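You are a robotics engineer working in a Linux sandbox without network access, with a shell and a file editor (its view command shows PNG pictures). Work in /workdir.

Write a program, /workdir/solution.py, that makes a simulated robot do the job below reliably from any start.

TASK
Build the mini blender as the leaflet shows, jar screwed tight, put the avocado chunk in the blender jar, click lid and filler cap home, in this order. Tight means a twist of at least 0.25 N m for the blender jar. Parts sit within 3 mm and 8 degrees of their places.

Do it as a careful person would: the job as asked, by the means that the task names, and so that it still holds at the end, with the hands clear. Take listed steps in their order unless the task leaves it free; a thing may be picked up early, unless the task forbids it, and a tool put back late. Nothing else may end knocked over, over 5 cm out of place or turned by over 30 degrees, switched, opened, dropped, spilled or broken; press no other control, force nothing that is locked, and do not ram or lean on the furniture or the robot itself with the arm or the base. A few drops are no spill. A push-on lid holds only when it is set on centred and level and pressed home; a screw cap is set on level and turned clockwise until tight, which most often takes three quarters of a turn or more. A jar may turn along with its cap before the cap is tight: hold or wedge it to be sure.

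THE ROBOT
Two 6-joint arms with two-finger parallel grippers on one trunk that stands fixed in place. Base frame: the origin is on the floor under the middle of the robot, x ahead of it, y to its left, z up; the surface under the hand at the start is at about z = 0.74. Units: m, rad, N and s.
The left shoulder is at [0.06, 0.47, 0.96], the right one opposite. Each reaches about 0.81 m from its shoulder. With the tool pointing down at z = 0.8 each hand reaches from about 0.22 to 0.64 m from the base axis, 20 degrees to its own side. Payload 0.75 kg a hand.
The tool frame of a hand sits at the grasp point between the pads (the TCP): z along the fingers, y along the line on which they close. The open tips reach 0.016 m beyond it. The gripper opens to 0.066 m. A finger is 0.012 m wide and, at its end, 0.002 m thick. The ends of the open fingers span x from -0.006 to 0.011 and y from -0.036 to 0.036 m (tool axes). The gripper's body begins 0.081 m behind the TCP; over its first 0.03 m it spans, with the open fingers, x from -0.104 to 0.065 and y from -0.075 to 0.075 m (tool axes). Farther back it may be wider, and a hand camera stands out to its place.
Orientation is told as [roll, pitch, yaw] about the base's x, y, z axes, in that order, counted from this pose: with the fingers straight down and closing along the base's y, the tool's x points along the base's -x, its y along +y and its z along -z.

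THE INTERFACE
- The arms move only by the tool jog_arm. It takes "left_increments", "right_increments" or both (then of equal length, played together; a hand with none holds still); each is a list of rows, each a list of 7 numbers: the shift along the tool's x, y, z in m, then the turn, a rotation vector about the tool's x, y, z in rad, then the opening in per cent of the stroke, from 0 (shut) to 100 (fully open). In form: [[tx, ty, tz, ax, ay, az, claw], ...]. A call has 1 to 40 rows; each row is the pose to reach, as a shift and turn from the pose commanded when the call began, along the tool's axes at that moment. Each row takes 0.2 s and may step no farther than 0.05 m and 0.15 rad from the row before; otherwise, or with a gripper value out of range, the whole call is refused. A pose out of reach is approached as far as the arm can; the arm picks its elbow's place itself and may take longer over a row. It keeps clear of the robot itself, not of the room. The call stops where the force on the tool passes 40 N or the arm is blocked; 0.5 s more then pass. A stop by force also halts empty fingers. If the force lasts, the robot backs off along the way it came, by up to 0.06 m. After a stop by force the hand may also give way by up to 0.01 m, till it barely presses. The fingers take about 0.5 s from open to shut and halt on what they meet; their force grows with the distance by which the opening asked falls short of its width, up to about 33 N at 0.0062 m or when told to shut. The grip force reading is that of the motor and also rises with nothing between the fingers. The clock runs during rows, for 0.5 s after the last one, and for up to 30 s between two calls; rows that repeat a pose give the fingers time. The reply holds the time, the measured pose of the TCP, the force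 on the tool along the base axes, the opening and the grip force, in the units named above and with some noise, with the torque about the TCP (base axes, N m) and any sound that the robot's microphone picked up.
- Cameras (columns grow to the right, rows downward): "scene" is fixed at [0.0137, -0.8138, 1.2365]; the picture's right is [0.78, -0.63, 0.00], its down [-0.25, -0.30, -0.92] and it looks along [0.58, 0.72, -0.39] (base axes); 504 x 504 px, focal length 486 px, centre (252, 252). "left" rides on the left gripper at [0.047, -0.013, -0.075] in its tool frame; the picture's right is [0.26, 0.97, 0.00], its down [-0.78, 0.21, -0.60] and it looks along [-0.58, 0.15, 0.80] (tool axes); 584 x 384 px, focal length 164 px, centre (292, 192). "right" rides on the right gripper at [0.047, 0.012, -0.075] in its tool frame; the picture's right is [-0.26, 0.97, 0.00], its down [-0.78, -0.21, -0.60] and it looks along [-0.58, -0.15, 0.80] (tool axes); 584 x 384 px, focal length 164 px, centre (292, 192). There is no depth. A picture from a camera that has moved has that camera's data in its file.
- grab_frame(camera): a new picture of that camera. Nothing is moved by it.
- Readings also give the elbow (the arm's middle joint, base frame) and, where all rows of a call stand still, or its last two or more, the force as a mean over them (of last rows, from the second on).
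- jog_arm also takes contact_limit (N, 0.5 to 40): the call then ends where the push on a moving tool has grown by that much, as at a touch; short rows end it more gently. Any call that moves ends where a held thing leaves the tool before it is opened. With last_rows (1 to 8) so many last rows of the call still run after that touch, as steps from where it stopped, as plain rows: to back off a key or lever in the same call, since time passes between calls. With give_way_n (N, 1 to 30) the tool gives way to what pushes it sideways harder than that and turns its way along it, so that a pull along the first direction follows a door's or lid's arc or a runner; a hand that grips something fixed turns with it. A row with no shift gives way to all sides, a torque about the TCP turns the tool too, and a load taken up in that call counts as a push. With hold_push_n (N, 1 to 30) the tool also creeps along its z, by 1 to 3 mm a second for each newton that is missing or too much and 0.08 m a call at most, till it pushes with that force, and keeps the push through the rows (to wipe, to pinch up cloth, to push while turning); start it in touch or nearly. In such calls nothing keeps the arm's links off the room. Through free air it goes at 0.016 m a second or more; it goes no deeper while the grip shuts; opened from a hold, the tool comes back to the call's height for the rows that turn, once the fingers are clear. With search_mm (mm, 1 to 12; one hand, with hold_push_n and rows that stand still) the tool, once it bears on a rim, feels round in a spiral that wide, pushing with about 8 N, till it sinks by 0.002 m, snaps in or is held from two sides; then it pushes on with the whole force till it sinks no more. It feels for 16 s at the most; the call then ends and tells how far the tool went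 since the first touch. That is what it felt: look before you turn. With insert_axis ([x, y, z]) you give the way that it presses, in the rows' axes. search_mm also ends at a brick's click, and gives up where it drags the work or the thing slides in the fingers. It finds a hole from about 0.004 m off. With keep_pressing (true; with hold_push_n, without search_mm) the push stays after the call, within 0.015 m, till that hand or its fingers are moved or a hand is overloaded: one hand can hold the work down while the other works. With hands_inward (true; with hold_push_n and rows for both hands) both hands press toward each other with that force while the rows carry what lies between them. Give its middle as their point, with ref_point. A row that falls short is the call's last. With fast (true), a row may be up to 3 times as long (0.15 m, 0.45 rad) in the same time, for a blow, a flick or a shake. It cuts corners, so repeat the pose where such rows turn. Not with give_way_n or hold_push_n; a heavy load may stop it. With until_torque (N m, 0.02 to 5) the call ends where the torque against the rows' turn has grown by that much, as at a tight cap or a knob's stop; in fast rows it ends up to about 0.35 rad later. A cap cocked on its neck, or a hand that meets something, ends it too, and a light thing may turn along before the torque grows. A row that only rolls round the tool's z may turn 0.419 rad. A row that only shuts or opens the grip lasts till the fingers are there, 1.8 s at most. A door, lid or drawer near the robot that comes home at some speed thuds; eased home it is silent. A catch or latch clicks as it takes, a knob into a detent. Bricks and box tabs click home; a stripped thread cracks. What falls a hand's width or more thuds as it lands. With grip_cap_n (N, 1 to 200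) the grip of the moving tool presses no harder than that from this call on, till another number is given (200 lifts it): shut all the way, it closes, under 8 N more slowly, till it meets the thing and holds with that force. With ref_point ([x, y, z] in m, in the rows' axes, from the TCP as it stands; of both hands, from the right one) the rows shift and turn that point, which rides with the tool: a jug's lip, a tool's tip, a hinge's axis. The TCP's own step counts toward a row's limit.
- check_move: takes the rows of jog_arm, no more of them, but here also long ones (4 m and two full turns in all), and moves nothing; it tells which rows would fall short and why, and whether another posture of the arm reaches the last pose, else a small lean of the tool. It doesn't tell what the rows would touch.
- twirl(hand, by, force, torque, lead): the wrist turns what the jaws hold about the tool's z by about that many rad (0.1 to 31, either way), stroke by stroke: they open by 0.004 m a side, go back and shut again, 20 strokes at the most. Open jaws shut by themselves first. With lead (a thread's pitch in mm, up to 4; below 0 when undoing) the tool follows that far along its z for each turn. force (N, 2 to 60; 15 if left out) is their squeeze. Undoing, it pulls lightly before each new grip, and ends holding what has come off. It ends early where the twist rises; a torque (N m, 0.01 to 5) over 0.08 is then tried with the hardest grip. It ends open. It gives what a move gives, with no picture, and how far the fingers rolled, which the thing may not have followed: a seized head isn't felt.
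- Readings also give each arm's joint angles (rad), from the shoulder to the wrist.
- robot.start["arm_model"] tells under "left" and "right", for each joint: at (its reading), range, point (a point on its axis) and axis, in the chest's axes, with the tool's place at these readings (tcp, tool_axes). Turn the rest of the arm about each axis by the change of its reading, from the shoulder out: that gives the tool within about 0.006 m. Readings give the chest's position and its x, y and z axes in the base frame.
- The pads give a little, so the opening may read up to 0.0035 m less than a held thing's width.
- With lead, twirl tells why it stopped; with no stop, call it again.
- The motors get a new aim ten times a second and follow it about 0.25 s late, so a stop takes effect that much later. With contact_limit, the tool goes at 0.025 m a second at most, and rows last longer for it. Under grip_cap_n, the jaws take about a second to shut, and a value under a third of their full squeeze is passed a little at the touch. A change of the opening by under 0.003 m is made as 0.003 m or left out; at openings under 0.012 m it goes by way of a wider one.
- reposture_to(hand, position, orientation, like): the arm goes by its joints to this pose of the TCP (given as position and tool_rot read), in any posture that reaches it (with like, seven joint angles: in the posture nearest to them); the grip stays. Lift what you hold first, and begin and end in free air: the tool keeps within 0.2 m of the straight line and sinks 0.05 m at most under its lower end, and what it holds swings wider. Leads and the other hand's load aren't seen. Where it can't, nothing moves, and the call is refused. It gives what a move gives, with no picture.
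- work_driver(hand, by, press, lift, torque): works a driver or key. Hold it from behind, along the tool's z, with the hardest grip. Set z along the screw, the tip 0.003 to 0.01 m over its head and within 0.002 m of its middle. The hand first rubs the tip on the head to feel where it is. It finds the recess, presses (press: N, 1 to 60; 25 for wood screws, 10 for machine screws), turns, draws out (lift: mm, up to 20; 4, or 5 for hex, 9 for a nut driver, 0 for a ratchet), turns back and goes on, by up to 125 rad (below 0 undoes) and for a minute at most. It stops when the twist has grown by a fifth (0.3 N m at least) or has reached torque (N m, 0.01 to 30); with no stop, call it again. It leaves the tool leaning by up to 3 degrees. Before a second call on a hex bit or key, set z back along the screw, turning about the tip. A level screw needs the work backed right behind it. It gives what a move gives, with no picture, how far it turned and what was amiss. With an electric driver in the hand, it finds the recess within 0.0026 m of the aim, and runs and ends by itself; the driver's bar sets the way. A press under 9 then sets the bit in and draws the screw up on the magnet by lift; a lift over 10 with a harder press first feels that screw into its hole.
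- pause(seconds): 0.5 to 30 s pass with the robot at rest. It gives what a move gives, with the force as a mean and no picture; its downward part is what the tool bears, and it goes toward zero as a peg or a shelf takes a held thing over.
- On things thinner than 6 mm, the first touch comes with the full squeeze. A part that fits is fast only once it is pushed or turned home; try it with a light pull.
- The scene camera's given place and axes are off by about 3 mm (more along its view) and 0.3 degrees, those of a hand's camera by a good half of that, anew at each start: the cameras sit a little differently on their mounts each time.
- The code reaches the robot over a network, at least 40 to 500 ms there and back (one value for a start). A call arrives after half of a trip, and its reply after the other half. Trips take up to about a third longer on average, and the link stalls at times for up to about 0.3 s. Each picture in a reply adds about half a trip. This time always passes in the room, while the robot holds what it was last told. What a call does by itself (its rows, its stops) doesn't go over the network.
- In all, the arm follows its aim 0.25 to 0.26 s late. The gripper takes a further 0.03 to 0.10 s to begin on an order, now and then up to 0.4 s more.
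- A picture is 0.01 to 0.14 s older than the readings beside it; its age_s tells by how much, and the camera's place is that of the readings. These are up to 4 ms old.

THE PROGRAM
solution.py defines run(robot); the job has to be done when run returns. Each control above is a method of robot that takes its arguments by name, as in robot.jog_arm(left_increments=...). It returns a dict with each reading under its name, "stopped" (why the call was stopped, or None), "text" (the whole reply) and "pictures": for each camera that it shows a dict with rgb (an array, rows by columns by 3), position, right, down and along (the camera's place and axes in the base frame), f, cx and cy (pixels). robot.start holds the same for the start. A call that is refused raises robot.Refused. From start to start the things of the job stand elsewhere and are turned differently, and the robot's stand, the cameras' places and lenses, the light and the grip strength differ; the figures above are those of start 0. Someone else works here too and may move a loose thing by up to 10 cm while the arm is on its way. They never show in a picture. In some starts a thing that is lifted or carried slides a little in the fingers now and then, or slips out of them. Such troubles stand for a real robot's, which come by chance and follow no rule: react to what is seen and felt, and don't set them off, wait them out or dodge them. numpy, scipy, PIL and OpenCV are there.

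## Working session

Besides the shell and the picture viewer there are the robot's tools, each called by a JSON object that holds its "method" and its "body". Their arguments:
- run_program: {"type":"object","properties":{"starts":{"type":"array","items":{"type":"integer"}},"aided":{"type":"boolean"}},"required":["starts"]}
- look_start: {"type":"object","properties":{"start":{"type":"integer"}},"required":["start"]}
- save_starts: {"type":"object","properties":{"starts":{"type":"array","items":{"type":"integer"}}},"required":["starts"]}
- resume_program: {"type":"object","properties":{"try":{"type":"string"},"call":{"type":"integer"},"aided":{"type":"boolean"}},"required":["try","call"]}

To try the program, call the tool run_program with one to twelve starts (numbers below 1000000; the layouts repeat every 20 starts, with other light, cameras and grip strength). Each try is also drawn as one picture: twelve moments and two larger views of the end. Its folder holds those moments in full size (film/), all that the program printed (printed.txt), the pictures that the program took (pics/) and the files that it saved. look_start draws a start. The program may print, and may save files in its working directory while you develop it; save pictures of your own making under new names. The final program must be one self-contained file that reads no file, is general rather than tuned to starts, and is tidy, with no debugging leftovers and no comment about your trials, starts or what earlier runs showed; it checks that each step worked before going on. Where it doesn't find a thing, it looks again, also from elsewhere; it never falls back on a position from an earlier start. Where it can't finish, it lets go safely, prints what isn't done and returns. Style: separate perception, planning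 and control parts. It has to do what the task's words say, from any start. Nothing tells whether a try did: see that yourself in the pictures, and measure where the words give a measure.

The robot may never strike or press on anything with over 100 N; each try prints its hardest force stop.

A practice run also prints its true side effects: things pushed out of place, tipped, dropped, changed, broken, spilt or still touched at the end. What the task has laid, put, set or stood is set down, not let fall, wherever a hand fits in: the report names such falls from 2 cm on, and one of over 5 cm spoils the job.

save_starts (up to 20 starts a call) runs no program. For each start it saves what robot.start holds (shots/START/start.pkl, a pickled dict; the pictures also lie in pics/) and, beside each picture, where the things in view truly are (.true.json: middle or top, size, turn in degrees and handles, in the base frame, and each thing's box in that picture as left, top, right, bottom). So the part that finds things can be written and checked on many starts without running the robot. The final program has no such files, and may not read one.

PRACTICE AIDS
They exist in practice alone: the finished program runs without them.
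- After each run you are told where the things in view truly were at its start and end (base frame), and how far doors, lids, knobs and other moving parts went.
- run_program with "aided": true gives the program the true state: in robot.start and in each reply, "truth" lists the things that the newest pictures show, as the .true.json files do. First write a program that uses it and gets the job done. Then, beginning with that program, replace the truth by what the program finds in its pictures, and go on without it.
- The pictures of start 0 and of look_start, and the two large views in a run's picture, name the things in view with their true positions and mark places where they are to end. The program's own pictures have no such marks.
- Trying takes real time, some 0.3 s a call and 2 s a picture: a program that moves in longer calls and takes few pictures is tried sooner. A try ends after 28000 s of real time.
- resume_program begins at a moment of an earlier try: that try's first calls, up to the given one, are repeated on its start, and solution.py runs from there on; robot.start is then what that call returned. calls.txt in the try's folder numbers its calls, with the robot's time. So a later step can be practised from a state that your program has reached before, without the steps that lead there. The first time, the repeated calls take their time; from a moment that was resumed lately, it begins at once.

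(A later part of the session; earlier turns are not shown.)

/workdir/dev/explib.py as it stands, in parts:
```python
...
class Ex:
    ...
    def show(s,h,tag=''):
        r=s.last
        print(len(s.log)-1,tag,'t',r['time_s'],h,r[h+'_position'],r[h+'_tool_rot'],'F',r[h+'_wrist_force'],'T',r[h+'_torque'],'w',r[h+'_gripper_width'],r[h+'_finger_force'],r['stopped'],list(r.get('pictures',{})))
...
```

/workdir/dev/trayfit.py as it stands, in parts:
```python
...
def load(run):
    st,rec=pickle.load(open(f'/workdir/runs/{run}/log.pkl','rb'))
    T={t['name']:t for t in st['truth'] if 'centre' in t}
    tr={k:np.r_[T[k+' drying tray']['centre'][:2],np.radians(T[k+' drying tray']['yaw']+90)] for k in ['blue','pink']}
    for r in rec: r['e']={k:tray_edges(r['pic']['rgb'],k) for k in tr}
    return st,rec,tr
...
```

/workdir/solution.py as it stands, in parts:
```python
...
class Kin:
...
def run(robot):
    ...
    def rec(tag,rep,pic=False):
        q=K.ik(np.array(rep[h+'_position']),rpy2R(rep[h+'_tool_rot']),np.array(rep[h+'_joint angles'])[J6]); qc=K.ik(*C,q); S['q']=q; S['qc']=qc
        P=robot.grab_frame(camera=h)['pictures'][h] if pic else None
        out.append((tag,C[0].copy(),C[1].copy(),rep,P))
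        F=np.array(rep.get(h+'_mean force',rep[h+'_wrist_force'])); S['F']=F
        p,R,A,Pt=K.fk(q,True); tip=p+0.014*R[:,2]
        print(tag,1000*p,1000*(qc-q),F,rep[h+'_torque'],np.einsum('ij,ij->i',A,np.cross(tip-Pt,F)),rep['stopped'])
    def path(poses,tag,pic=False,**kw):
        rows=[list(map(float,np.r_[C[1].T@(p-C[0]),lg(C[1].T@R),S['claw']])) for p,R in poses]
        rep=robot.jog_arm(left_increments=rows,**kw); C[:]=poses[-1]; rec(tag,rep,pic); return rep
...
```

View /tmp/a.png

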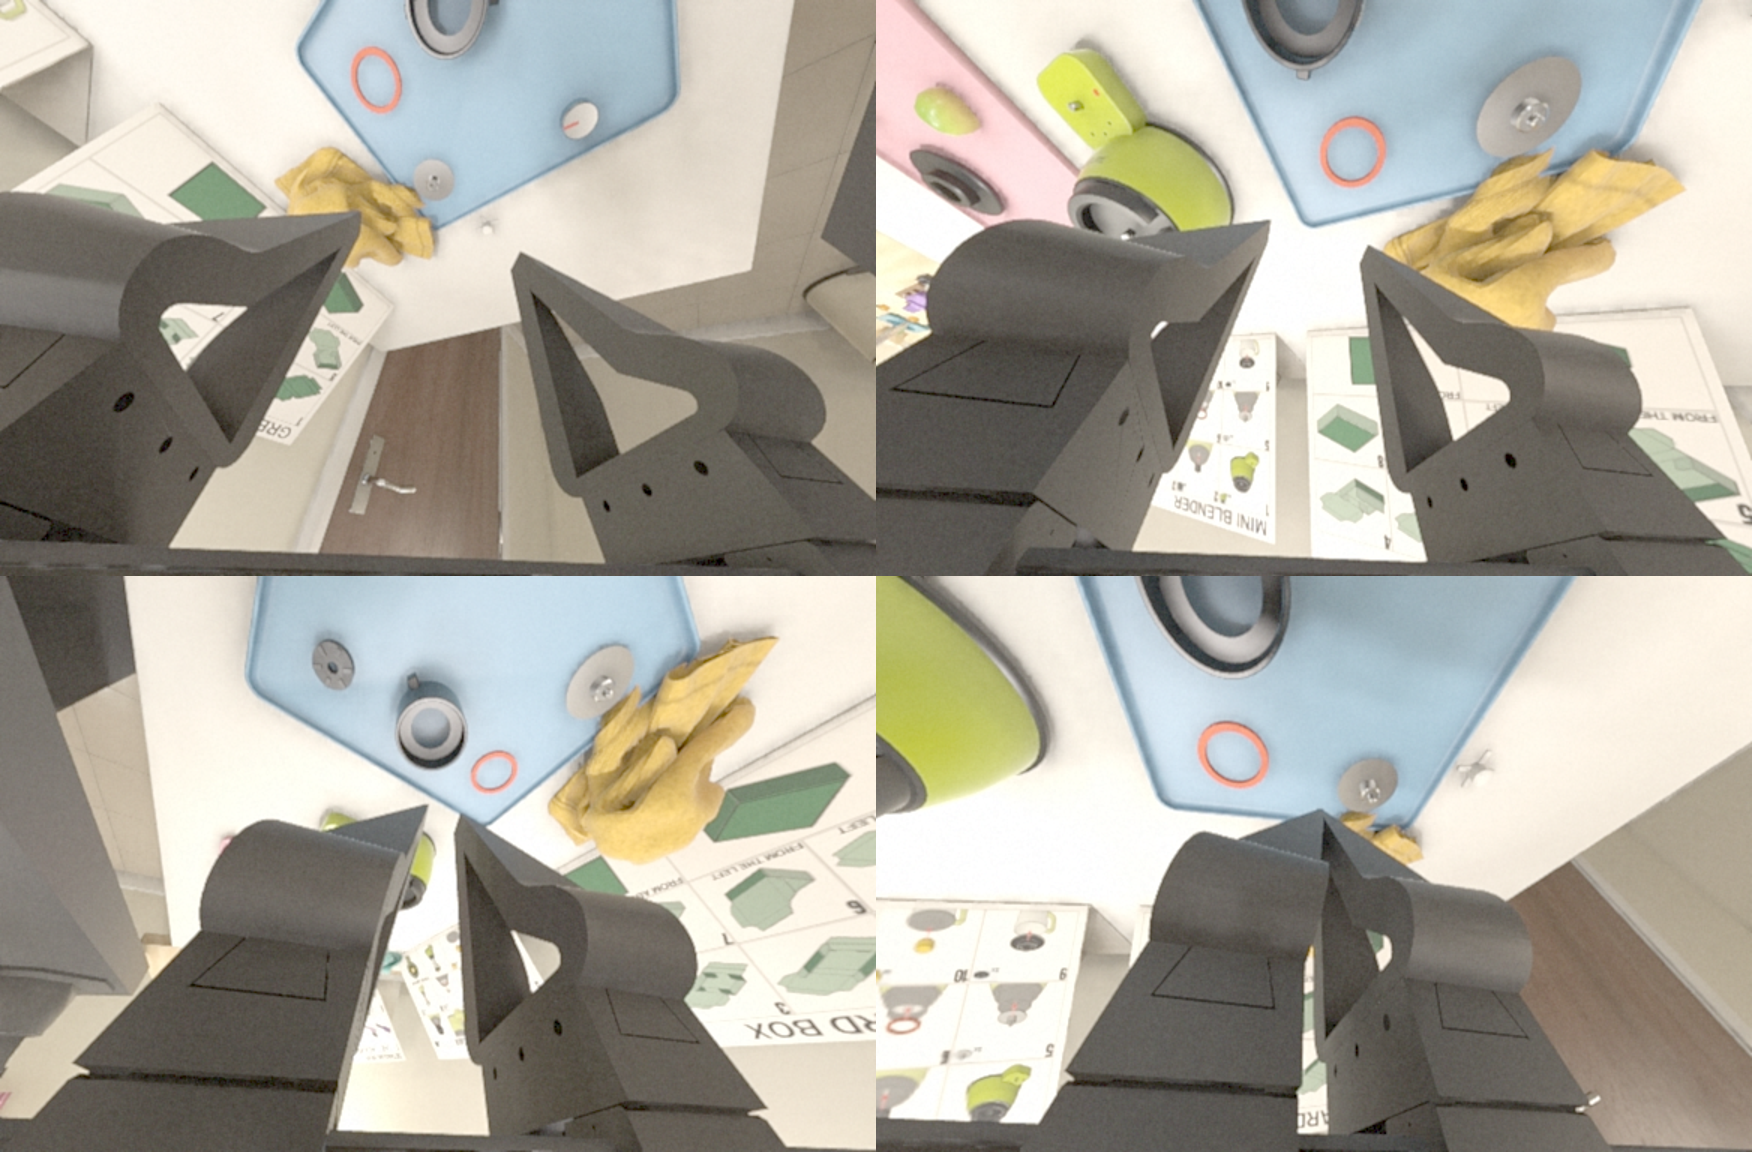

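```bash
mkdir -p /workdir/src; cd /workdir/src; cat > a_geometry.py <<'E'
"""Builds the mini blender, puts the avocado in and closes it.

The file has four parts: geometry, control (arms), perception (hand cameras) and planning (the job).
Lengths are in m and angles in rad unless a name or a comment says otherwise.
"""
import cv2
import numpy as np
from scipy.spatial.transform import Rotation

MM = 1e-3
DEG = np.pi / 180
TABLE_Z = 0.740
TRAY_Z = 0.744
UP = np.array([0.0, 0.0, 1.0])
FINGERS_DOWN = np.diag([-1.0, 1.0, -1.0])


class Setback(Exception):
    """A step did not work out."""


# ======================================================================================
# Geometry
# ======================================================================================

def turn(vector):
    return cv2.Rodrigues(np.asarray(vector, float))[0]


def turn_vector(matrix):
    return Rotation.from_matrix(matrix[:3, :3]).as_rotvec()


def frame(point=(0, 0, 0), axes=None):
    pose = np.eye(4)
    pose[:3, 3] = point
    if axes is not None:
        pose[:3, :3] = axes
    return pose


def upright(x, y, z, yaw=0.0):
    return frame((x, y, z), turn((0, 0, yaw)))


def inverse(pose):
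    return frame(-pose[:3, :3].T @ pose[:3, 3], pose[:3, :3].T)


def carry(pose, points):
    return np.asarray(points) @ pose[:3, :3].T + pose[:3, 3]


def nudged(pose, twist):
    """The pose shifted and turned about its own origin, along the outer axes."""
    return frame(pose[:3, 3] + twist[:3], turn(twist[3:]) @ pose[:3, :3])


def twist_between(start, end):
    return np.r_[end[:3, 3] - start[:3, 3], turn_vector(end[:3, :3] @ start[:3, :3].T)]


def raised(pose, height):
    return frame(pose[:3, 3] + height * UP, pose[:3, :3])


def yaw_of(pose):
    return np.arctan2(pose[1, 0] - pose[0, 1], pose[0, 0] + pose[1, 1])


def lean_of(pose):
    return np.arccos(np.clip(pose[2, 2], -1, 1))


def wrap(angle, period=2 * np.pi):
    return (angle + period / 2) % period - period / 2


def unit(vectors):
    return vectors / (np.linalg.norm(vectors, axis=-1, keepdims=True) + 1e-12)


def tool_axes(heading, tilt):
    """Fingers that lean toward the heading and close along a level line across it."""
    return turn((0, 0, heading)) @ turn((0, -tilt, 0)) @ FINGERS_DOWN


class Chain:
    """Kinematics of one arm."""

    JOINTS = [0, 1, 3, 4, 5, 6]

    def __init__(self, model, chest):
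        self.home = np.array(model["at"])[self.JOINTS]
        self.limits = np.array(model["range"])[self.JOINTS]
        self.points = np.array(model["point"])[self.JOINTS] + chest
        self.axes = unit(np.array(model["axis"])[self.JOINTS])
        axes = Rotation.from_matrix(np.array(model["tool_axes"]).T).as_matrix()
        self.tool = frame(np.array(model["tcp"]) + chest, axes)
        self.shoulder = self.points[1]

    def _walk(self, joints):
        pose, axes, points = np.eye(4), [], []
        for axis, point, angle in zip(self.axes, self.points, joints - self.home):
            axes.append(pose[:3, :3] @ axis)
            points.append(carry(pose, point))
            step = turn(axis * angle)
            pose = pose @ frame(point - step @ point, step)
        return pose @ self.tool, np.array(axes), np.array(points)

    def pose(self, joints):
        return self._walk(joints)[0]

    def jacobian(self, joints):
        pose, axes, points = self._walk(joints)
        return np.vstack([np.cross(axes, pose[:3, 3] - points).T, axes.T])

    def solve(self, target, joints):
        """The joint angles near the given ones that reach the target, or None."""
        joints = np.array(joints, float)
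        for _ in range(40):
            error = twist_between(self.pose(joints), target)
            if np.abs(error).max() < 1e-6:
                return joints
            slope = self.jacobian(joints)
            step = np.linalg.solve(slope.T @ slope + 1e-7 * np.eye(6), slope.T @ error)
            joints += step * min(1.0, 0.3 / np.abs(step).max())
        return None
E
cat > c_vision.py <<'E'


# ======================================================================================
# Perception: pictures, outlines and fitting
# ======================================================================================

# Colour weights whose sum is higher on a thing of that tone than on what surrounds it.
TONES = {
    "dark": (-0.33, -0.34, -0.33), "light": (0.33, 0.34, 0.33), "red": (1.0, -0.6, -0.4),
    "lime": (0.0, 1.0, -1.0), "yellow": (0.3, 0.7, -1.0), "blue": (-1.0, 0.2, 0.8),
    "pink": (0.7, -1.0, 0.3), "unblue": (1.0, -0.2, -0.8), "any": (0.0, 0.0, 0.0),
}

# Convex pieces that cover the finger on the tool's +y side when it is shut (mm, tool axes).
FINGER_HULLS = [
    [(8, 0, 17), (-2, 0, 17), (8, 3, 17), (-2, 3, 17), (19, 5, -36), (19, 22, -36), (-30, 7, -52), (-30, 22, -52)],
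    [(19, 5, -35), (27, 6, -43), (27, 6, -56), (19, 26, -35), (27, 40, -43), (27, 44, -56), (-29, 7, -52),
     (-21, 8, -70), (15, 8, -72), (15, 44, -72)],
]


class Picture:
    """One picture of a hand camera with the joint readings and the opening that belong to it."""

    def __init__(self, data, arm):
        self.arm = arm
        self.rgb = cv2.GaussianBlur(np.asarray(data["rgb"], np.float32), (0, 0), 0.5)
        self.focal = data["f"]
        self.centre = np.array([data["cx"], data["cy"]]) - 0.5
        self.joints = arm.chain.solve(camera_pose(data) @ inverse(arm.told_mount), arm.joints)
        if self.joints is None:
            self.joints = arm.joints.copy()
        self.width = arm.width
        self.clear = np.ones(self.rgb.shape[:2], np.uint8)
        self._hide_hand()

    @property
    def tool(self):
        return self.arm.chain.pose(self.joints + self.arm.offsets)

    @property
    def pose(self):
        return self.tool @ self.arm.mount

    def pixels(self, points):
        """Where points given in the camera's axes show."""
        return self.centre + self.focal * points[..., :2] / np.maximum(points[..., 2:], 4 * MM)

    def project(self, points):
        return self.pixels(carry(inverse(self.pose), points))

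    def on_level(self, pixels, height):
        """Where the rays through the pixels meet a level plane."""
        pose = self.pose
        pixels = np.reshape(pixels, (-1, 2))
        rays = np.c_[(pixels - self.centre) / self.focal, np.ones(len(pixels))] @ pose[:3, :3].T
        return pose[:3, 3] + rays * ((height - pose[2, 3]) / np.minimum(rays[:, 2], -0.02))[:, None]

    def sample(self, pixels, image=None):
        image = self.rgb if image is None else image
        grid = np.asarray(pixels, np.float32).reshape(len(pixels), -1, 2)
        values = cv2.remap(image, grid[..., 0], grid[..., 1], cv2.INTER_LINEAR, borderMode=cv2.BORDER_REPLICATE)
        return values.reshape(np.shape(pixels)[:-1] + image.shape[2:])

    def shows(self, pixels):
        rows, columns = self.clear.shape
        at = np.rint(pixels).astype(int)
        inside = (at[..., 0] > 1) & (at[..., 0] < columns - 2) & (at[..., 1] > 1) & (at[..., 1] < rows - 2)
        return inside & (self.clear[at[..., 1].clip(0, rows - 1), at[..., 0].clip(0, columns - 1)] > 0)

    def hide(self, points, margin=2):
        """Leaves out the hull of points given in the camera's axes."""
        hull = cv2.convexHull(np.rint(self.pixels(points).clip(-3000, 3000)).astype(np.int32))
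        cv2.fillConvexPoly(self.clear, hull, 0)
        cv2.polylines(self.clear, [hull], True, 0, 2 * margin)

    def _hide_hand(self):
        for side in (1, -1):
            for hull in FINGER_HULLS:
                points = (np.array(hull) * MM + (0, self.width / 2, 0)) * (1, side, 1)
                self.hide(carry(inverse(self.arm.mount), points))
        self.clear[int(0.9 * len(self.clear)):] = 0


def camera_pose(data):
    axes = Rotation.from_matrix(np.c_[data["right"], data["down"], data["along"]]).as_matrix()
    return frame(data["position"], axes)


class Solid:
    """A profile swept round a rectangle, or round a point (all in mm).

    The profile lists (offset, height, tone) up the outside and down the inside; a tone belongs to the face
    that begins at its corner, and faces without one give no edges. Creases lists the corners whose edge
    counts even where both of its faces show.
    """

    CELL = 0.25 * MM

    def __init__(self, profile, half=(0, 0), at=(0, 0, 0), yaw=0.0, creases=(), spacing=1.2, opaque=True):
        self.profile = np.array([corner[:2] for corner in profile], float) * MM
        self.tones = [corner[2] for corner in profile]
        self.half = np.array(half, float) * MM
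        self.pose = upright(*(np.array(at, float) * MM), yaw)
        self.creases = creases
        self.spacing = spacing * MM
        self.opaque = opaque
        along = unit(np.roll(self.profile, -1, 0) - self.profile)
        self.along = along
        self.normals = np.c_[along[:, 1], -along[:, 0]]
        self.convex = np.sum(np.roll(self.normals, 1, 0) * along, 1) < 0
        self.core, self.outward = self._path()
        self.low = self.profile[:, 1].min() - self.CELL
        cells = np.rint((self.profile - (0, self.low)) / self.CELL).astype(np.int32)
        table = np.zeros((cells[:, 1].max() + 3, cells[:, 0].max() + 3), np.uint8)
        cv2.fillPoly(table, [cells], 1)
        self.table = cv2.erode(table, np.ones((5, 5), np.uint8))

    def _path(self):
        steps = int(np.clip(np.pi / 2 * self.profile[:, 0].max() / self.spacing, 4, 30))
        corners = self.half * np.array([(1, 1), (-1, 1), (-1, -1), (1, -1)])
        core, angles = [], []
        for k, corner in enumerate(corners):
            core += [corner] * steps
            angles += list((k + (np.arange(steps) + 0.5) / steps) * np.pi / 2)
            side = corners[(k + 1) % 4] - corner
            count = int(np.linalg.norm(side) / self.spacing)
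            core += [corner + side * (i + 0.5) / count for i in range(count)]
            angles += [(k + 1) * np.pi / 2] * count
        return np.array(core), np.c_[np.cos(angles), np.sin(angles)]

    def _ring(self, corner):
        offset, height = self.profile[corner % len(self.profile)]
        return np.c_[self.core + offset * self.outward, np.full(len(self.core), height)]

    def _direction(self, vector):
        return np.c_[vector[0] * self.outward, np.full(len(self.core), vector[1])]

    def corners(self):
        return carry(self.pose, np.vstack([self._ring(i)[::3] for i in range(len(self.profile))]))

    def contains(self, points):
        local = carry(inverse(self.pose), points)
        offset = np.linalg.norm(np.maximum(np.abs(local[..., :2]) - self.half, 0), axis=-1)
        rows = np.rint((local[..., 2] - self.low) / self.CELL).astype(int).clip(0, self.table.shape[0] - 1)
        columns = np.rint(offset / self.CELL).astype(int).clip(0, self.table.shape[1] - 1)
        return self.table[rows, columns] > 0

    def edges(self, eye):
        """Rows of point, step to the next point, direction out of the toned face, and tone weights."""
        eye = carry(inverse(self.pose), eye)
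        rings = [self._ring(i) for i in range(len(self.profile) + 1)]
        faces = [self._direction(normal) for normal in self.normals]
        facing = [np.sum(face * (eye - ring), 1) for face, ring in zip(faces, rings)]
        rows = [np.zeros((0, 12))]

        def add(points, steps, out, weights):
            rows.append(np.c_[points, steps, out, np.tile(weights, (len(points), 1))])

        for i, tone in enumerate(self.tones):
            ring, before = rings[i], self.tones[i - 1]
            steps = (np.roll(ring, -1, 0) - np.roll(ring, 1, 0)) / 2
            front, front_before = facing[i] > 0, facing[i - 1] > 0
            if self.convex[i] and self.profile[i, 0] > 0:
                for chosen, shown in ((front & ~front_before, tone), (front_before & ~front, before)):
                    if shown:
                        add(ring[chosen], steps[chosen], (faces[i] + faces[i - 1])[chosen], TONES[shown])
            if i in self.creases:
                chosen = front & front_before
                weights = np.subtract(TONES[before or "any"], TONES[tone or "any"])
                add(ring[chosen], steps[chosen], self._direction(self.along[i])[chosen], weights)
            if tone and self.normals[i, 0] > 0.1:
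                for k in np.nonzero(front != np.roll(front, 1))[0]:
                    share = facing[i][k] / (facing[i][k] - facing[i][k - 1])
                    low, high = (r[k] + share * (r[k - 1] - r[k]) for r in (ring, rings[i + 1]))
                    count = max(1, int(np.linalg.norm(high - low) / self.spacing))
                    points = low + np.outer((np.arange(count) + 0.5) / count, high - low)
                    add(points, np.tile((high - low) / count, (count, 1)), np.tile(faces[i][k], (count, 1)),
                        TONES[tone])
        rows = np.vstack(rows)
        axes = self.pose[:3, :3].T
        return np.c_[carry(self.pose, rows[:, :3]), rows[:, 3:6] @ axes, rows[:, 6:9] @ axes, rows[:, 9:]]


class Stroke:
    """A straight edge (mm) with a toned face on the side away from `out`."""

    opaque = False

    def __init__(self, start, end, out, tone, count=30):
        start, end = np.array(start, float) * MM, np.array(end, float) * MM
        points = start + np.outer((np.arange(count) + 0.5) / count, end - start)
        self.rows = np.c_[points, np.tile(np.r_[(end - start) / count, out, TONES[tone]], (count, 1))]

    def corners(self):
        return self.rows[:, :3]

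    def edges(self, eye):
        return self.rows


def visible_edges(shape, eye, screens=()):
    """The edges of a list of solids that neither they nor the screens hide from the eye."""
    rows = np.vstack([solid.edges(eye) for solid in shape])
    depths = np.r_[np.arange(1, 20, 1.0), np.arange(20, 90, 2.5)] * MM
    rays = rows[:, None, :3] + unit(eye - rows[:, :3])[:, None] * depths[:, None]
    hidden = np.zeros(len(rows), bool)
    for solid in [*shape, *screens]:
        if solid.opaque:
            hidden |= solid.contains(rays).any(1)
    return rows[~hidden]


def edge_strength(colours, weights, gap):
    """The step of each row of colours in its tone, as a share of the brightness there."""
    steps = colours[:, :-gap] - colours[:, gap:]
    toned = np.einsum("ijk,ik->ij", steps, weights)
    plain = np.linalg.norm(steps, axis=2) / np.sqrt(3)
    return np.where(np.abs(weights).sum(1, keepdims=True) > 0, toned, plain)


class Sighting:
    """A shape in a picture; `place` maps the unknowns of a fit to the shape's pose in the camera's axes."""

    def __init__(self, picture, shape, place, screens=(), masked=True, jitter=(0.2 * MM, 0.04 * DEG)):
        self.picture, self.shape, self.place = picture, shape, place
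        self.screens, self.masked = screens, masked
        self.firmness = np.diag(np.repeat(jitter, 3) ** -2.0)

    def outline(self, pose):
        """Points, pixels, outward normals, tone weights and shares of the edges that should show."""
        picture = self.picture
        rows = visible_edges(self.shape, inverse(pose)[:3, 3], self.screens)
        points = carry(pose, rows[:, :3])
        pixels = picture.pixels(points)
        steps = picture.pixels(points + rows[:, 3:6] @ pose[:3, :3].T) - pixels
        normals = unit(steps[:, ::-1] * (1, -1))
        out = picture.pixels(points + MM * rows[:, 6:9] @ pose[:3, :3].T) - pixels
        normals *= np.sign(np.sum(normals * out, 1))[:, None]
        keep = points[:, 2] > 15 * MM
        if self.masked:
            keep &= picture.shows(pixels)
        shares = np.minimum(np.linalg.norm(steps, axis=1) / 2.5, 1)
        return rows[keep, :3], pixels[keep], normals[keep], rows[keep, 9:], shares[keep]

    def match(self, pose, reach):
        """Looks for each edge across its expected place."""
        self.points, pixels, self.normals, weights, self.shares = self.outline(pose)
        self.found, self.trust = pixels, np.zeros(len(pixels))
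        if not len(pixels):
            return
        stride = 0.5 if reach < 9 else 1.0
        gap = 3
        count = int(np.ceil(reach / stride)) + 2
        across = (np.arange(2 * count + gap + 1) - count - gap / 2) * stride
        lines = pixels[:, None] + self.normals[:, None] * across[:, None]
        colours = self.picture.sample(lines)
        strength = edge_strength(colours, weights, gap)
        offsets = across[:-gap] + gap * stride / 2
        peak = np.zeros(strength.shape, bool)
        peak[:, 1:-1] = (strength[:, 1:-1] >= strength[:, :-2]) & (strength[:, 1:-1] > strength[:, 2:])
        if self.masked:
            shown = self.picture.shows(lines)
            peak &= shown[:, :-gap] & shown[:, gap:]
        merit = np.where(peak, strength, 0) * np.exp(-0.5 * (offsets / reach) ** 2)
        best = merit.argmax(1).clip(1, len(offsets) - 2)
        index = np.arange(len(best))
        before, top, after = (strength[index, best + k] for k in (-1, 0, 1))
        fraction = (0.5 * (after - before) / np.maximum(2 * top - before - after, 1e-6)).clip(-1, 1)
        self.found = pixels + self.normals * (offsets[best] + fraction * stride)[:, None]
        contrast = top / (6 + 0.08 * colours[index, best + 1].mean(1))
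        self.trust = np.where(merit[index, best] > 0, np.clip(contrast - 0.25, 0, 1), 0)

    def misses(self, pose):
        return np.sum((self.picture.pixels(carry(pose, self.points)) - self.found) * self.normals, 1)

    def equations(self, pose, spread):
        """Normal equations for a twist of the shape, softened by the jitter of the picture's pose."""
        points = carry(pose, self.points)
        scale = self.picture.focal / points[:, 2:]
        slope = scale * np.c_[self.normals, -np.sum(self.normals * points[:, :2], 1) / points[:, 2]]
        slope = np.c_[slope, np.cross(points - pose[:3, 3], slope)]
        misses = self.misses(pose)
        weights = self.shares * self.trust / (1 + (misses / spread) ** 2) ** 2 / max(spread, 0.6) ** 2
        matrix, vector = slope.T @ (slope * weights[:, None]), slope.T @ (weights * misses)
        soften = self.firmness @ np.linalg.inv(matrix + self.firmness)
        return soften @ matrix, soften @ vector


class Fit:
    """Adjusts unknowns, each expected within its spread of zero, until the outlines lie on the pictures' edges."""

    def __init__(self, sightings, spreads, reaches=(6, 4, 2.5, 1.5)):
        spreads = np.array(spreads, float)
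        scaled = np.zeros(len(spreads))
        for reach in reaches:
            slopes = []
            for sighting in sightings:
                pose = sighting.place(scaled * spreads)
                sighting.match(pose, reach)
                slopes.append(np.array([twist_between(pose, sighting.place((scaled + step) * spreads))
                                        for step in 1e-3 * np.eye(len(spreads))]).T / 1e-3)
            for spread in (reach, 0.7 * reach, 0.5 * reach, 0.5 * reach):
                matrix, vector = np.eye(len(spreads)), scaled.copy()
                for sighting, slope in zip(sightings, slopes):
                    own_matrix, own_vector = sighting.equations(sighting.place(scaled * spreads), spread)
                    matrix += slope.T @ own_matrix @ slope
                    vector += slope.T @ own_vector
                scaled -= np.linalg.solve(matrix, vector)
        self.sightings = sightings
        self.values = scaled * spreads
        self.doubts = np.sqrt(np.diag(np.linalg.inv(matrix))) * spreads
        self.expected = sum(s.shares.sum() for s in sightings)
        self.matched = sum(np.sum(s.shares * np.minimum(2 * s.trust, 1) * (np.abs(s.misses(s.place(self.values))) < 1))
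                           for s in sightings)
        self.support = self.matched / max(self.expected, 1.0)
E
cat > ../dev/viz.py <<'E'
import numpy as np, cv2
def overlay(fit_or_sightings, values=None, scale=3, crop=None, gamma=0.7, pad=25, found=True):
    ss=getattr(fit_or_sightings,'sightings',fit_or_sightings)
    values=getattr(fit_or_sightings,'values',values)
    by={}
    for s in ss: by.setdefault(id(s.picture),[]).append(s)
    out=[]
    for L in by.values():
        p=L[0].picture; im=(255*(p.rgb.clip(0,255)/255)**gamma).astype(np.uint8)
        O=[s.outline(s.place(values)) for s in L]; px=np.vstack([o[1] for o in O])
        if crop is None:
            if not len(px): continue
            a=np.maximum(px.min(0)-pad,0).astype(int); b=np.minimum(px.max(0)+pad,[584,384]).astype(int)
        else: a=np.array(crop[:2]); b=np.array(crop[2:])
        if (b<=a).any(): continue
        sc=scale if scale<20 else scale/max(b-a)
        im=cv2.resize(im[a[1]:b[1],a[0]:b[0]],None,fx=sc,fy=sc,interpolation=cv2.INTER_CUBIC)
        cl=cv2.resize(p.clear[a[1]:b[1],a[0]:b[0]],(im.shape[1],im.shape[0]),interpolation=cv2.INTER_NEAREST)
        im[cv2.morphologyEx(cl,cv2.MORPH_GRADIENT,np.ones((2,2),np.uint8))>0]=(0,200,255)
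        for s,o in zip(L,O):
            for u in o[1]: cv2.circle(im,tuple(np.rint(((u-a+0.5)*sc-0.5)).astype(int)),1,(255,0,255),-1)
            if found and hasattr(s,'found'):
                for u,t in zip(s.found,s.trust):
                    if t>0.3:
                        c=np.rint((u-a+0.5)*sc-0.5).astype(int)
                        if 0<=c[0]<im.shape[1] and 0<=c[1]<im.shape[0]: im[c[1],c[0]]=(0,255,0)
        out.append(im)
    return out
def tile(ims,path='/tmp/a.png',cols=3,labels=None):
    h=max(i.shape[0] for i in ims); w=max(i.shape[1] for i in ims); cols=min(cols,len(ims))
    W=np.zeros((h*((len(ims)+cols-1)//cols),w*cols,3),np.uint8)
    for k,i in enumerate(ims):
        y,x=k//cols*h,k%cols*w; W[y:y+i.shape[0],x:x+i.shape[1]]=i
        cv2.putText(W,str(labels[k] if labels else k),(x+3,y+14),0,0.5,(255,255,0),1)
    cv2.imwrite(path,W[...,::-1])
E
cat > b_control.py <<'E'


# ======================================================================================
# Control
# ======================================================================================

STROKE = 0.066
JOINT_STIFFNESS = np.array([45.0, 280.0, 260.0, 15.0, 80.0, 10.0])  # N m per rad


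class Arm:
    """Moves one arm in joint space, making up for the sag and the friction of its soft joints.

    A joint stays put while its aim lies within a dead band round its angle. The two ends of each band are
    learnt from the readings, so that a joint is aimed at the end in whose direction it has to go.
    """

    def __init__(self, robot, side):
        self.robot, self.side = robot, side
        start = robot.start
        self.chain = Chain(start["arm_model"][side], np.array(start["chest position"]))
        self.told_mount = inverse(self._told_pose(start)) @ camera_pose(start["pictures"][side])
        self.mount = self.told_mount.copy()
        self.offsets = np.zeros(6)
        self.bands = np.array([[-3.0, -35, -18, -8, -6, -4], [3, -3, 2, 8, 6, 10]]) * 1e-3
        self.claw = 100.0
        self.aim = None
        self._read(start)

    def _told_pose(self, reply):
        axes = Rotation.from_euler("xyz", reply[self.side + "_tool_rot"]).as_matrix() @ FINGERS_DOWN
        return frame(reply[self.side + "_position"], axes)

    def _read(self, reply):
        angles = np.array(reply[self.side + "_joint angles"])[Chain.JOINTS]
        joints = self.chain.solve(self._told_pose(reply), angles)
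        self.joints = angles if joints is None else joints
        self.width = reply[self.side + "_gripper_width"]
        self.squeeze = reply[self.side + "_finger_force"]
        self.force = np.array(reply.get(self.side + "_mean force", reply[self.side + "_wrist_force"]))
        self.torque = np.array(reply[self.side + "_torque"])
        self.reply = reply
E
cat > /workdir/dev/build.py <<'E'
import sys,glob
parts=sorted(glob.glob('/workdir/src/[a-y]_*.py'))
txt=''.join(open(p).read() for p in parts)
open('/workdir/dev/lib.py','w').write(txt)
if len(sys.argv)>1:
    extra=''.join('\n\n'+open(p).read() for p in sys.argv[1:] if p!='final')
    open('/workdir/solution.py','w').write(txt+extra)
E
cd /workdir; python3 dev/build.py; cat > /tmp/f.py <<'E'
import sys; sys.path.insert(0,'/workdir/dev')
from lib import *; from viz import *
import pickle
from scipy.optimize import least_squares
np.set_printoptions(precision=2,suppress=True,linewidth=200)
class R: pass
# corners of +y finger: tip+x, tip-x, outer end, inner end, root
P0=np.array([(7.6,0.5,16.6),(-1.8,0.6,16.7),(20,18.5,-37),(-28.3,8,-51.5),(-20,8.3,-68.7)])
def shape(P,w,side):
    Q=(P+[0,w/2/MM,0])*[1,side,1]
    def seg(a,b,f0,f1,out,n): return Stroke(Q[a]+f0*(Q[b]-Q[a]),Q[a]+f1*(Q[b]-Q[a]),np.array(out)*[1,side,1],'dark',n)
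    return [seg(0,2,0.08,0.9,(1,1,0),30),seg(1,3,0.08,0.9,(-1,-1,0),40),seg(0,1,0.25,0.75,(0,-1,1),4),seg(3,4,0.3,0.8,(-1,-1,0),10)]
ims=[];S=[]
for s in range(20):
    r=R(); r.start=pickle.load(open(f'shots/{s}/start.pkl','rb'))
    for h in ['left','right']:
        a=Arm(r,h); p=Picture(r.start['pictures'][h],a)
        sg=[Sighting(p,shape(P0,p.width,side),lambda x,a=a:inverse(nudged(a.told_mount,x)),masked=False,jitter=(0.02*MM,0.01*DEG)) for side in(1,-1)]
        f=Fit(sg,[3*MM]*3+[0.2*DEG]*3,reaches=(14,8,4,2,1.5))
        print(s,h,f.values[:3]/MM,f.values[3:]/DEG,round(f.support,2),f.doubts[:3]/MM, np.median(np.abs(np.concatenate([g.misses(g.place(f.values)) for g in sg]))).round(2),a.told_mount[:3,3]/MM)
        S.append((a,p,sg,f))
        if s in(0,7): ims+=overlay(f,scale=1.5,crop=(0,0,584,384))
tile(ims,cols=2)
print(np.mean([f.values for a,p,sg,f in S[::2]],0)*1000,np.mean([f.values for a,p,sg,f in S[1::2]],0)*1000)
E
python3 /tmp/f.py
```

```text
0 left [ 0.19  1.98 -1.65] [ 0.06 -0.07 -0.41] 0.78 [0.16 0.27 0.28] 0.23 [ 47.11 -12.97 -75.77]
0 right [ 0.3   1.32 -1.37] [0.05 0.08 0.46] 0.88 [0.16 0.25 0.26] 0.21 [ 45.65  12.68 -76.5 ]
1 left [ 2.9   0.37 -0.88] [ 0.07  0.16 -0.48] 0.85 [0.17 0.27 0.29] 0.23 [ 47.48 -12.43 -75.75]
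1 right [-2.83  2.59  1.44] [0.22 0.03 0.25] 0.81 [0.16 0.24 0.26] 0.24 [ 46.73  11.32 -76.22]
2 left [-0.24 -0.7  -2.55] [ 0.07  0.04 -0.5 ] 0.87 [0.16 0.25 0.28] 0.23 [ 47.12 -12.27 -75.66]
2 right [-3.3   3.84 -0.02] [ 0.08 -0.02  0.36] 0.86 [0.15 0.24 0.26] 0.22 [ 47.84  11.16 -76.11]
3 left [ 3.17 -2.14 -5.81] [-0.09  0.01 -0.34] 0.83 [0.2  0.29 0.32] 0.21 [ 47.3  -12.67 -75.7 ]
3 right [ 0.54  2.51 -0.53] [0.07 0.03 0.37] 0.88 [0.16 0.25 0.26] 0.2 [ 46.38  11.45 -76.21]
4 left [-4.41 -0.71  1.13] [ 0.06 -0.05 -0.33] 0.86 [0.14 0.22 0.25] 0.23 [ 47.19 -12.18 -75.56]
4 right [-2.44 -0.03 -1.49] [ 0.11 -0.06  0.3 ] 0.81 [0.16 0.25 0.26] 0.21 [ 48.22  12.11 -75.86]
5 left [ 0.36 -1.29 -2.66] [-0.06  0.04 -0.34] 0.86 [0.17 0.26 0.27] 0.2 [ 46.65 -12.93 -75.67]
5 right [ 2.27  2.21 -2.42] [0.09 0.19 0.47] 0.89 [0.18 0.27 0.29] 0.31 [ 46.46  13.37 -75.97]
6 left [-3.18  0.26  0.03] [ 0.07 -0.09 -0.29] 0.82 [0.16 0.23 0.26] 0.14 [ 46.99 -13.09 -75.95]
6 right [-0.52 -0.49 -1.68] [ 0.03 -0.07  0.23] 0.8 [0.18 0.29 0.27] 0.2 [ 46.26  13.71 -76.01]
7 left [-0.73 -3.21 -0.27] [ 0.03  0.09 -0.46] 0.87 [0.16 0.23 0.25] 0.21 [ 47.32 -11.8  -75.46]
7 right [-2.45  1.32 -0.22] [ 0.07 -0.07  0.47] 0.82 [0.17 0.25 0.28] 0.31 [ 48.22  11.31 -76.19]
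8 left [ 0.53 -2.35 -3.91] [-0.01  0.02 -0.51] 0.88 [0.17 0.26 0.28] 0.26 [ 47.39 -12.38 -75.61]
8 right [ 1.81 -0.89 -3.67] [-0.02  0.11  0.39] 0.8 [0.18 0.29 0.29] 0.21 [ 47.    11.36 -75.99]
9 left [-2.72  0.29  0.07] [-0.03 -0.12 -0.34] 0.88 [0.15 0.22 0.25] 0.25 [ 47.41 -12.78 -75.66]
9 right [-1.07 -0.68  3.57] [0.14 0.1  0.37] 0.89 [0.14 0.23 0.23] 0.16 [ 45.92  12.21 -76.34]
10 left [-0.85 -1.46  0.03] [-0.11  0.09 -0.25] 0.86 [0.15 0.23 0.25] 0.18 [ 47.39 -11.75 -75.93]
10 right [-2.59  3.41 -3.88] [ 0.07 -0.04  0.38] 0.84 [0.18 0.26 0.29] 0.23 [ 48.45  11.63 -75.91]
11 left [ 1.43  0.24 -4.31] [ 0.08  0.01 -0.35] 0.82 [0.18 0.26 0.29] 0.19 [ 46.48 -12.47 -75.69]
11 right [-3.16  2.17  1.1 ] [0.19 0.02 0.25] 0.82 [0.18 0.25 0.28] 0.23 [ 48.28  13.7  -76.4 ]
12 left [-0.2  -1.46 -2.35] [ 0.07  0.13 -0.56] 0.86 [0.17 0.24 0.28] 0.3 [ 47.24 -12.87 -75.57]
12 right [ 1.34  0.05 -0.01] [0.13 0.06 0.28] 0.8 [0.15 0.26 0.26] 0.23 [ 45.71  12.21 -76.11]
13 left [-1.28 -1.09 -2.96] [-0.03 -0.03 -0.44] 0.82 [0.16 0.25 0.29] 0.22 [ 47.56 -12.43 -75.56]
13 right [-0.14  4.45 -3.1 ] [ 0.09 -0.03  0.29] 0.88 [0.17 0.26 0.29] 0.17 [ 47.01  11.34 -76.34]
14 left [0.38 0.46 0.03] [-0.03  0.13 -0.34] 0.83 [0.15 0.26 0.27] 0.18 [ 47.13 -12.93 -75.77]
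14 right [ 2.09 -0.72 -1.44] [0.11 0.17 0.37] 0.88 [0.16 0.27 0.27] 0.21 [ 46.43  13.25 -75.94]
15 left [-3.87 -1.34 -0.61] [-0.05 -0.12 -0.23] 0.83 [0.15 0.23 0.26] 0.21 [ 47.14 -12.38 -75.41]
15 right [-1.84 -1.49  0.22] [-0.04  0.04  0.52] 0.83 [0.16 0.24 0.26] 0.22 [ 47.96  13.38 -76.14]
16 left [-1.02 -0.05  0.37] [-0.06 -0.05 -0.38] 0.87 [0.16 0.24 0.26] 0.2 [ 47.38 -12.81 -75.56]
16 right [ 2.14  0.82 -1.7 ] [0.   0.07 0.43] 0.87 [0.16 0.26 0.27] 0.15 [ 45.96  11.96 -76.05]
17 left [ 3.97 -1.69 -5.43] [ 0.04  0.09 -0.48] 0.87 [0.18 0.29 0.3 ] 0.2 [ 47.72 -12.03 -75.72]
17 right [-1.75  0.1   0.82] [-0.02  0.02  0.55] 0.85 [0.15 0.24 0.25] 0.24 [ 47.92  11.72 -76.45]
18 left [-0.64 -1.05 -3.  ] [-0.08  0.01 -0.42] 0.86 [0.16 0.23 0.26] 0.23 [ 47.63 -12.41 -75.84]
18 right [-1.02  3.57 -0.5 ] [0.02 0.08 0.5 ] 0.89 [0.16 0.22 0.25] 0.21 [ 46.7   10.96 -76.3 ]
19 left [-0.75 -0.62 -3.18] [-0.05 -0.05 -0.45] 0.84 [0.17 0.23 0.27] 0.22 [ 47.34 -13.04 -75.44]
19 right [-1.36  1.87 -0.07] [ 0.02 -0.04  0.37] 0.82 [0.15 0.23 0.27] 0.23 [ 45.55  12.12 -76.34]
[-0.35 -0.78 -1.9  -0.06  0.21 -6.9 ] [-0.7   1.3  -0.75  1.2   0.6   6.66]
```

View /tmp/a.png

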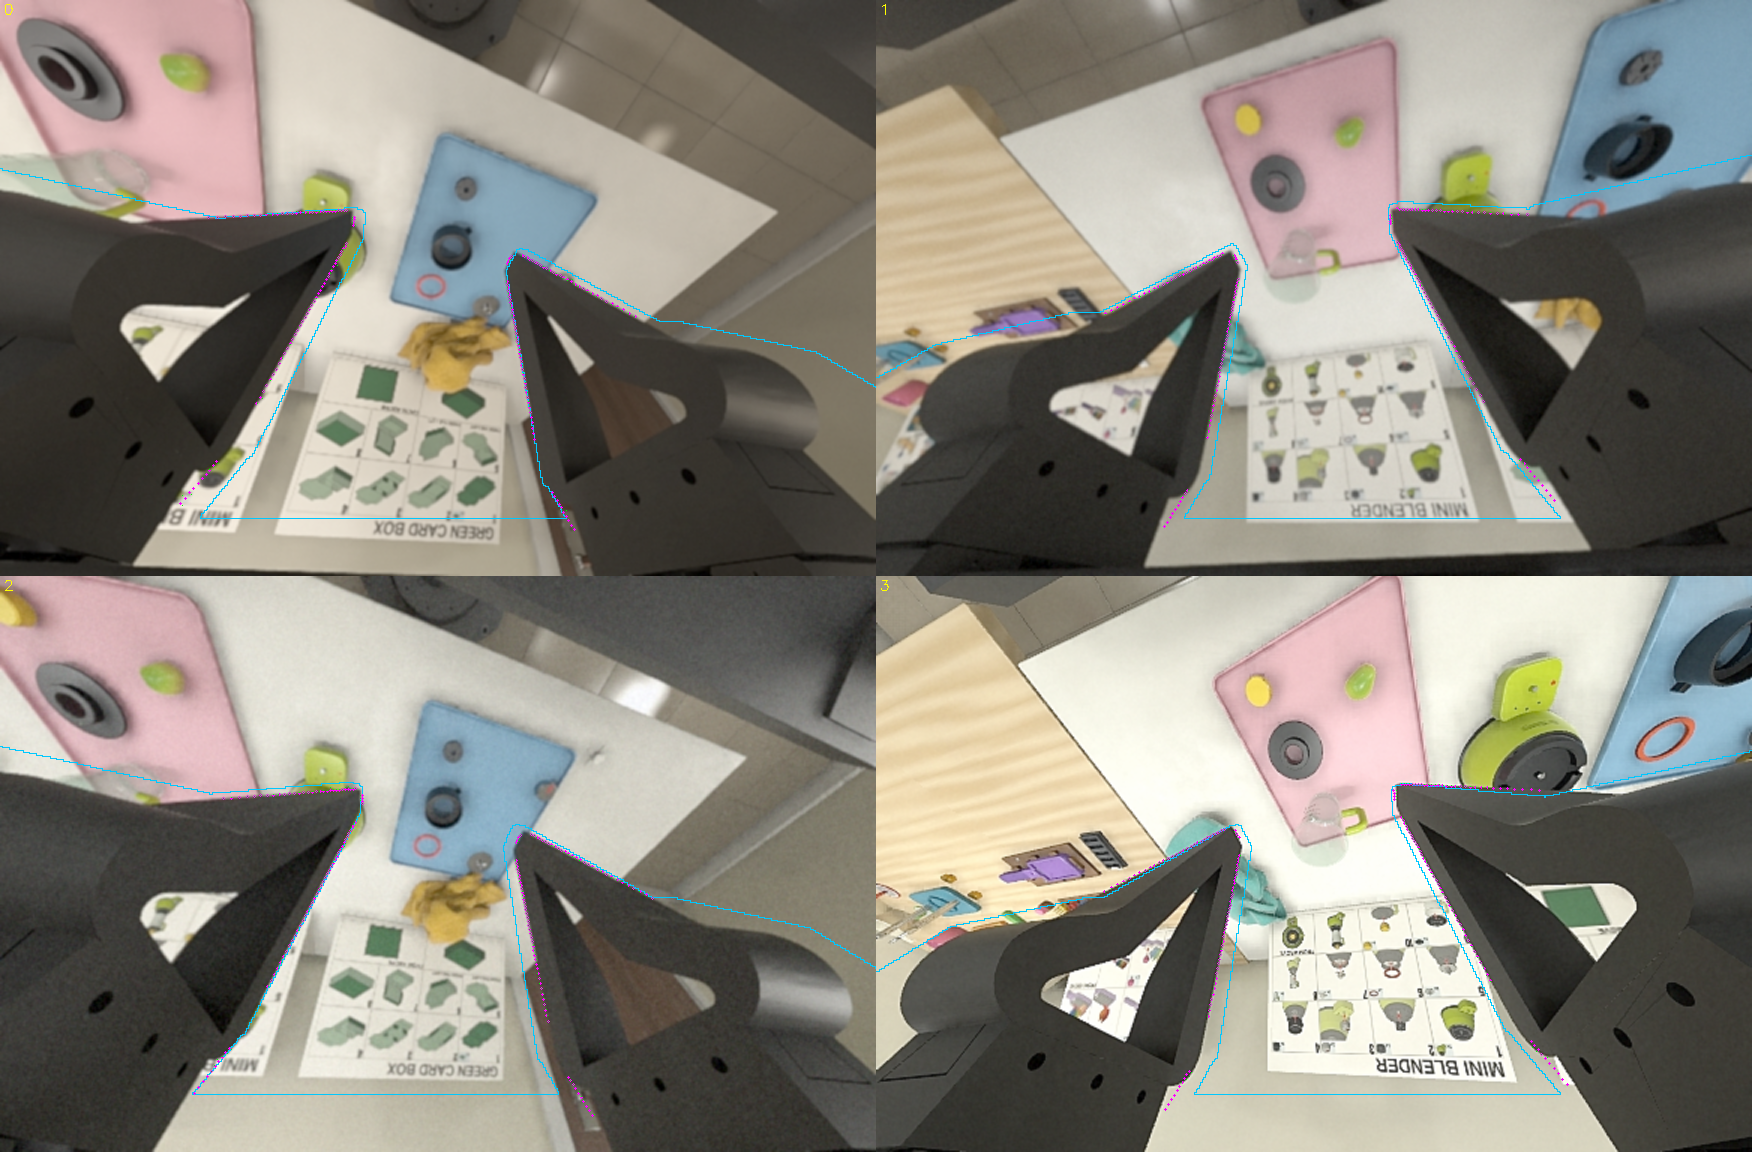

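```bash
cd /workdir; cat > /tmp/f2.py <<'E'
import sys; sys.path.insert(0,'/workdir/dev')
from lib import *; from viz import *
import pickle
np.set_printoptions(precision=2,suppress=True,linewidth=200)
class R: pass
P0=np.array([(7.6,0.5,16.6),(20,18.5,-37),(-1.8,0.6,16.7),(-28.3,8,-51.5),(7.6,0.5,16.6),(-1.8,0.6,16.7)])
FR=[(0.08,0.85,(1,1,0),30),(0.08,0.85,(-1,-1,0),40),(0.25,0.75,(0,-1,1),4)]
def shape(P,w,side):
    Q=(P+[0,w/2/MM,0])*[1,side,1]
    return [Stroke(Q[2*k]+f0*(Q[2*k+1]-Q[2*k]),Q[2*k]+f1*(Q[2*k+1]-Q[2*k]),np.array(out)*[1,side,1],'dark',n) for k,(f0,f1,out,n) in enumerate(FR)]
cams=[]
for s in range(20):
    r=R(); r.start=pickle.load(open(f'shots/{s}/start.pkl','rb'))
    for h in ['left','right']:
        a=Arm(r,h); cams.append((a,[Picture(r.start['pictures'][h],a)],s))
for s in (0,5,17,20):
    r=R(); r.start,rec=pickle.load(open(f'runs/007_start{s}/log.pkl','rb'))
    for h in ['left','right']:
        a=Arm(r,h); ps=[]
        for x in rec:
            if x['h']==h and x['rep'][h+'_gripper_width']>0.02: a._read(x['rep']); ps.append(Picture(x['pic'],a))
        cams.append((a,ps,s))
P=P0.copy(); sp=np.array([2.5*MM]*3+[0.2*DEG]*3)
for it in range(4):
    H=np.eye(18)/2.**2; g=(P-P0).ravel()/2.**2; V=[];med=[]
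    for a,ps,s in cams:
        sg=[]
        for p in ps:
            for side in (1,-1):
                for k,st in enumerate(shape(P,p.width,side)):
                    x=Sighting(p,[st],lambda x,a=a:inverse(nudged(a.told_mount,x)),masked=False,jitter=(0.02*MM,0.01*DEG)); x.k=k; x.side=side; sg.append(x)
        f=Fit(sg,sp,reaches=(14,8,4,2,1.5)); V.append(f.values); T=sg[0].place(f.values)
        J=[];r=[];w=[]
        for x in sg:
            if not len(x.points): continue
            m=x.misses(T); j=np.zeros((len(m),24)); p0=x.points.copy(); f0,f1,_,n=FR[x.k]; t=f0+(f1-f0)*(np.arange(n)+.5)/n
            if len(m)!=n: continue
            for d in range(3):
                e=np.zeros(3); e[d]=0.01*MM*(x.side if d==1 else 1); x.points=p0+e; dm=(x.misses(T)-m)/0.01; x.points=p0
                j[:,6*x.k+d]=dm*(1-t); j[:,6*x.k+3+d]=dm*t
            for d in range(6): j[:,18+d]=(x.misses(x.place(f.values+np.eye(6)[d]*sp*1e-3))-m)/1e-3
            J.append(j);r.append(m);w.append(x.shares*x.trust/(1+m**2)**2/0.36/len(ps)**0.5)
        J=np.vstack(J);r=np.concatenate(r);w=np.concatenate(w); med.append(np.median(np.abs(r)))
        A=J.T@(J*w[:,None]); b=J.T@(w*r); A[18:,18:]+=np.eye(6); b[18:]+=f.values/sp
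        K=A[:18,18:]@np.linalg.inv(A[18:,18:]); H+=A[:18,:18]-K@A[18:,:18]; g+=b[:18]-K@b[18:]
    V=np.array(V); print(it,np.mean(med),V[::2].mean(0)*1000,V[1::2].mean(0)*1000,V.std(0)*1000)
    P=P-np.linalg.solve(H,g).reshape(6,3); print(P)
for (a,ps,s),v in zip(cams,V):
    if s in(0,5,17): print(s,a.side,len(ps),v[:3]/MM,v[3:]/DEG)
E
python3 /tmp/f2.py
```

```text
0 0.1954828778931015 [-0.12 -0.8  -2.2  -0.31  0.52 -7.4 ] [-0.52  1.23 -0.84  1.67  0.54  7.42] [2.   1.8  1.95 2.38 1.51 7.93]
[[  7.76   1.94  16.93]
 [ 19.08  22.75 -35.97]
 [ -1.46   0.17  16.54]
 [-26.37   6.97 -52.49]
 [  7.56   0.36  16.34]
 [ -1.83   0.08  15.82]]
1 0.10108208370082268 [ 0.1  -0.09 -0.56  0.14  0.25 -2.19] [-0.28  0.5   0.69  0.8   0.13  2.36] [2.   1.46 1.84 1.41 1.59 2.95]
[[  7.62   2.09  17.25]
 [ 18.62  23.72 -35.4 ]
 [ -1.38   0.12  16.51]
 [-26.14   6.86 -52.58]
 [  7.63   0.28  16.03]
 [ -1.74   0.1   15.67]]
2 0.09621778407560148 [ 0.14  0.03 -0.59  0.31  0.12 -1.05] [-0.24  0.39  0.64  0.6  -0.02  1.25] [2.01 1.43 1.82 1.36 1.49 2.15]
[[  7.59   2.11  17.31]
 [ 18.55  23.82 -35.28]
 [ -1.36   0.11  16.5 ]
 [-26.11   6.85 -52.55]
 [  7.63   0.27  15.99]
 [ -1.75   0.09  15.63]]
3 0.0949200046908809 [ 0.15  0.05 -0.59  0.33  0.1  -0.92] [-0.23  0.38  0.64  0.6  -0.05  1.12] [2.02 1.43 1.82 1.35 1.46 2.08]
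[[  7.6    2.11  17.3 ]
 [ 18.54  23.83 -35.25]
 [ -1.35   0.11  16.51]
 [-26.1    6.85 -52.54]
 [  7.63   0.26  15.96]
 [ -1.75   0.1   15.65]]
0 left 1 [ 0.46  2.65 -0.  ] [ 0.06 -0.11 -0.12]
0 right 1 [0.68 0.49 0.01] [-0.01 -0.01  0.13]
5 left 1 [ 0.65 -0.41 -1.16] [-0.06  0.03  0.05]
5 right 1 [ 2.69  1.39 -0.6 ] [0.13 0.09 0.1 ]
17 left 1 [ 4.31 -0.76 -3.18] [ 0.07 -0.   -0.09]
17 right 1 [-1.42 -0.63  2.35] [-0.05 -0.05  0.25]
0 left 17 [ 0.48  2.71 -0.16] [ 0.11 -0.09 -0.1 ]
0 right 17 [0.6  0.56 0.  ] [0.01 0.08 0.15]
5 left 17 [ 0.59 -0.5  -1.46] [-0.05  0.16  0.05]
5 right 17 [ 2.55  1.67 -0.68] [0.26 0.19 0.18]
17 left 17 [ 4.36 -0.89 -3.45] [ 0.03  0.04 -0.12]
17 right 17 [-1.4  -0.45  2.31] [ 0.06 -0.04  0.3 ]
```

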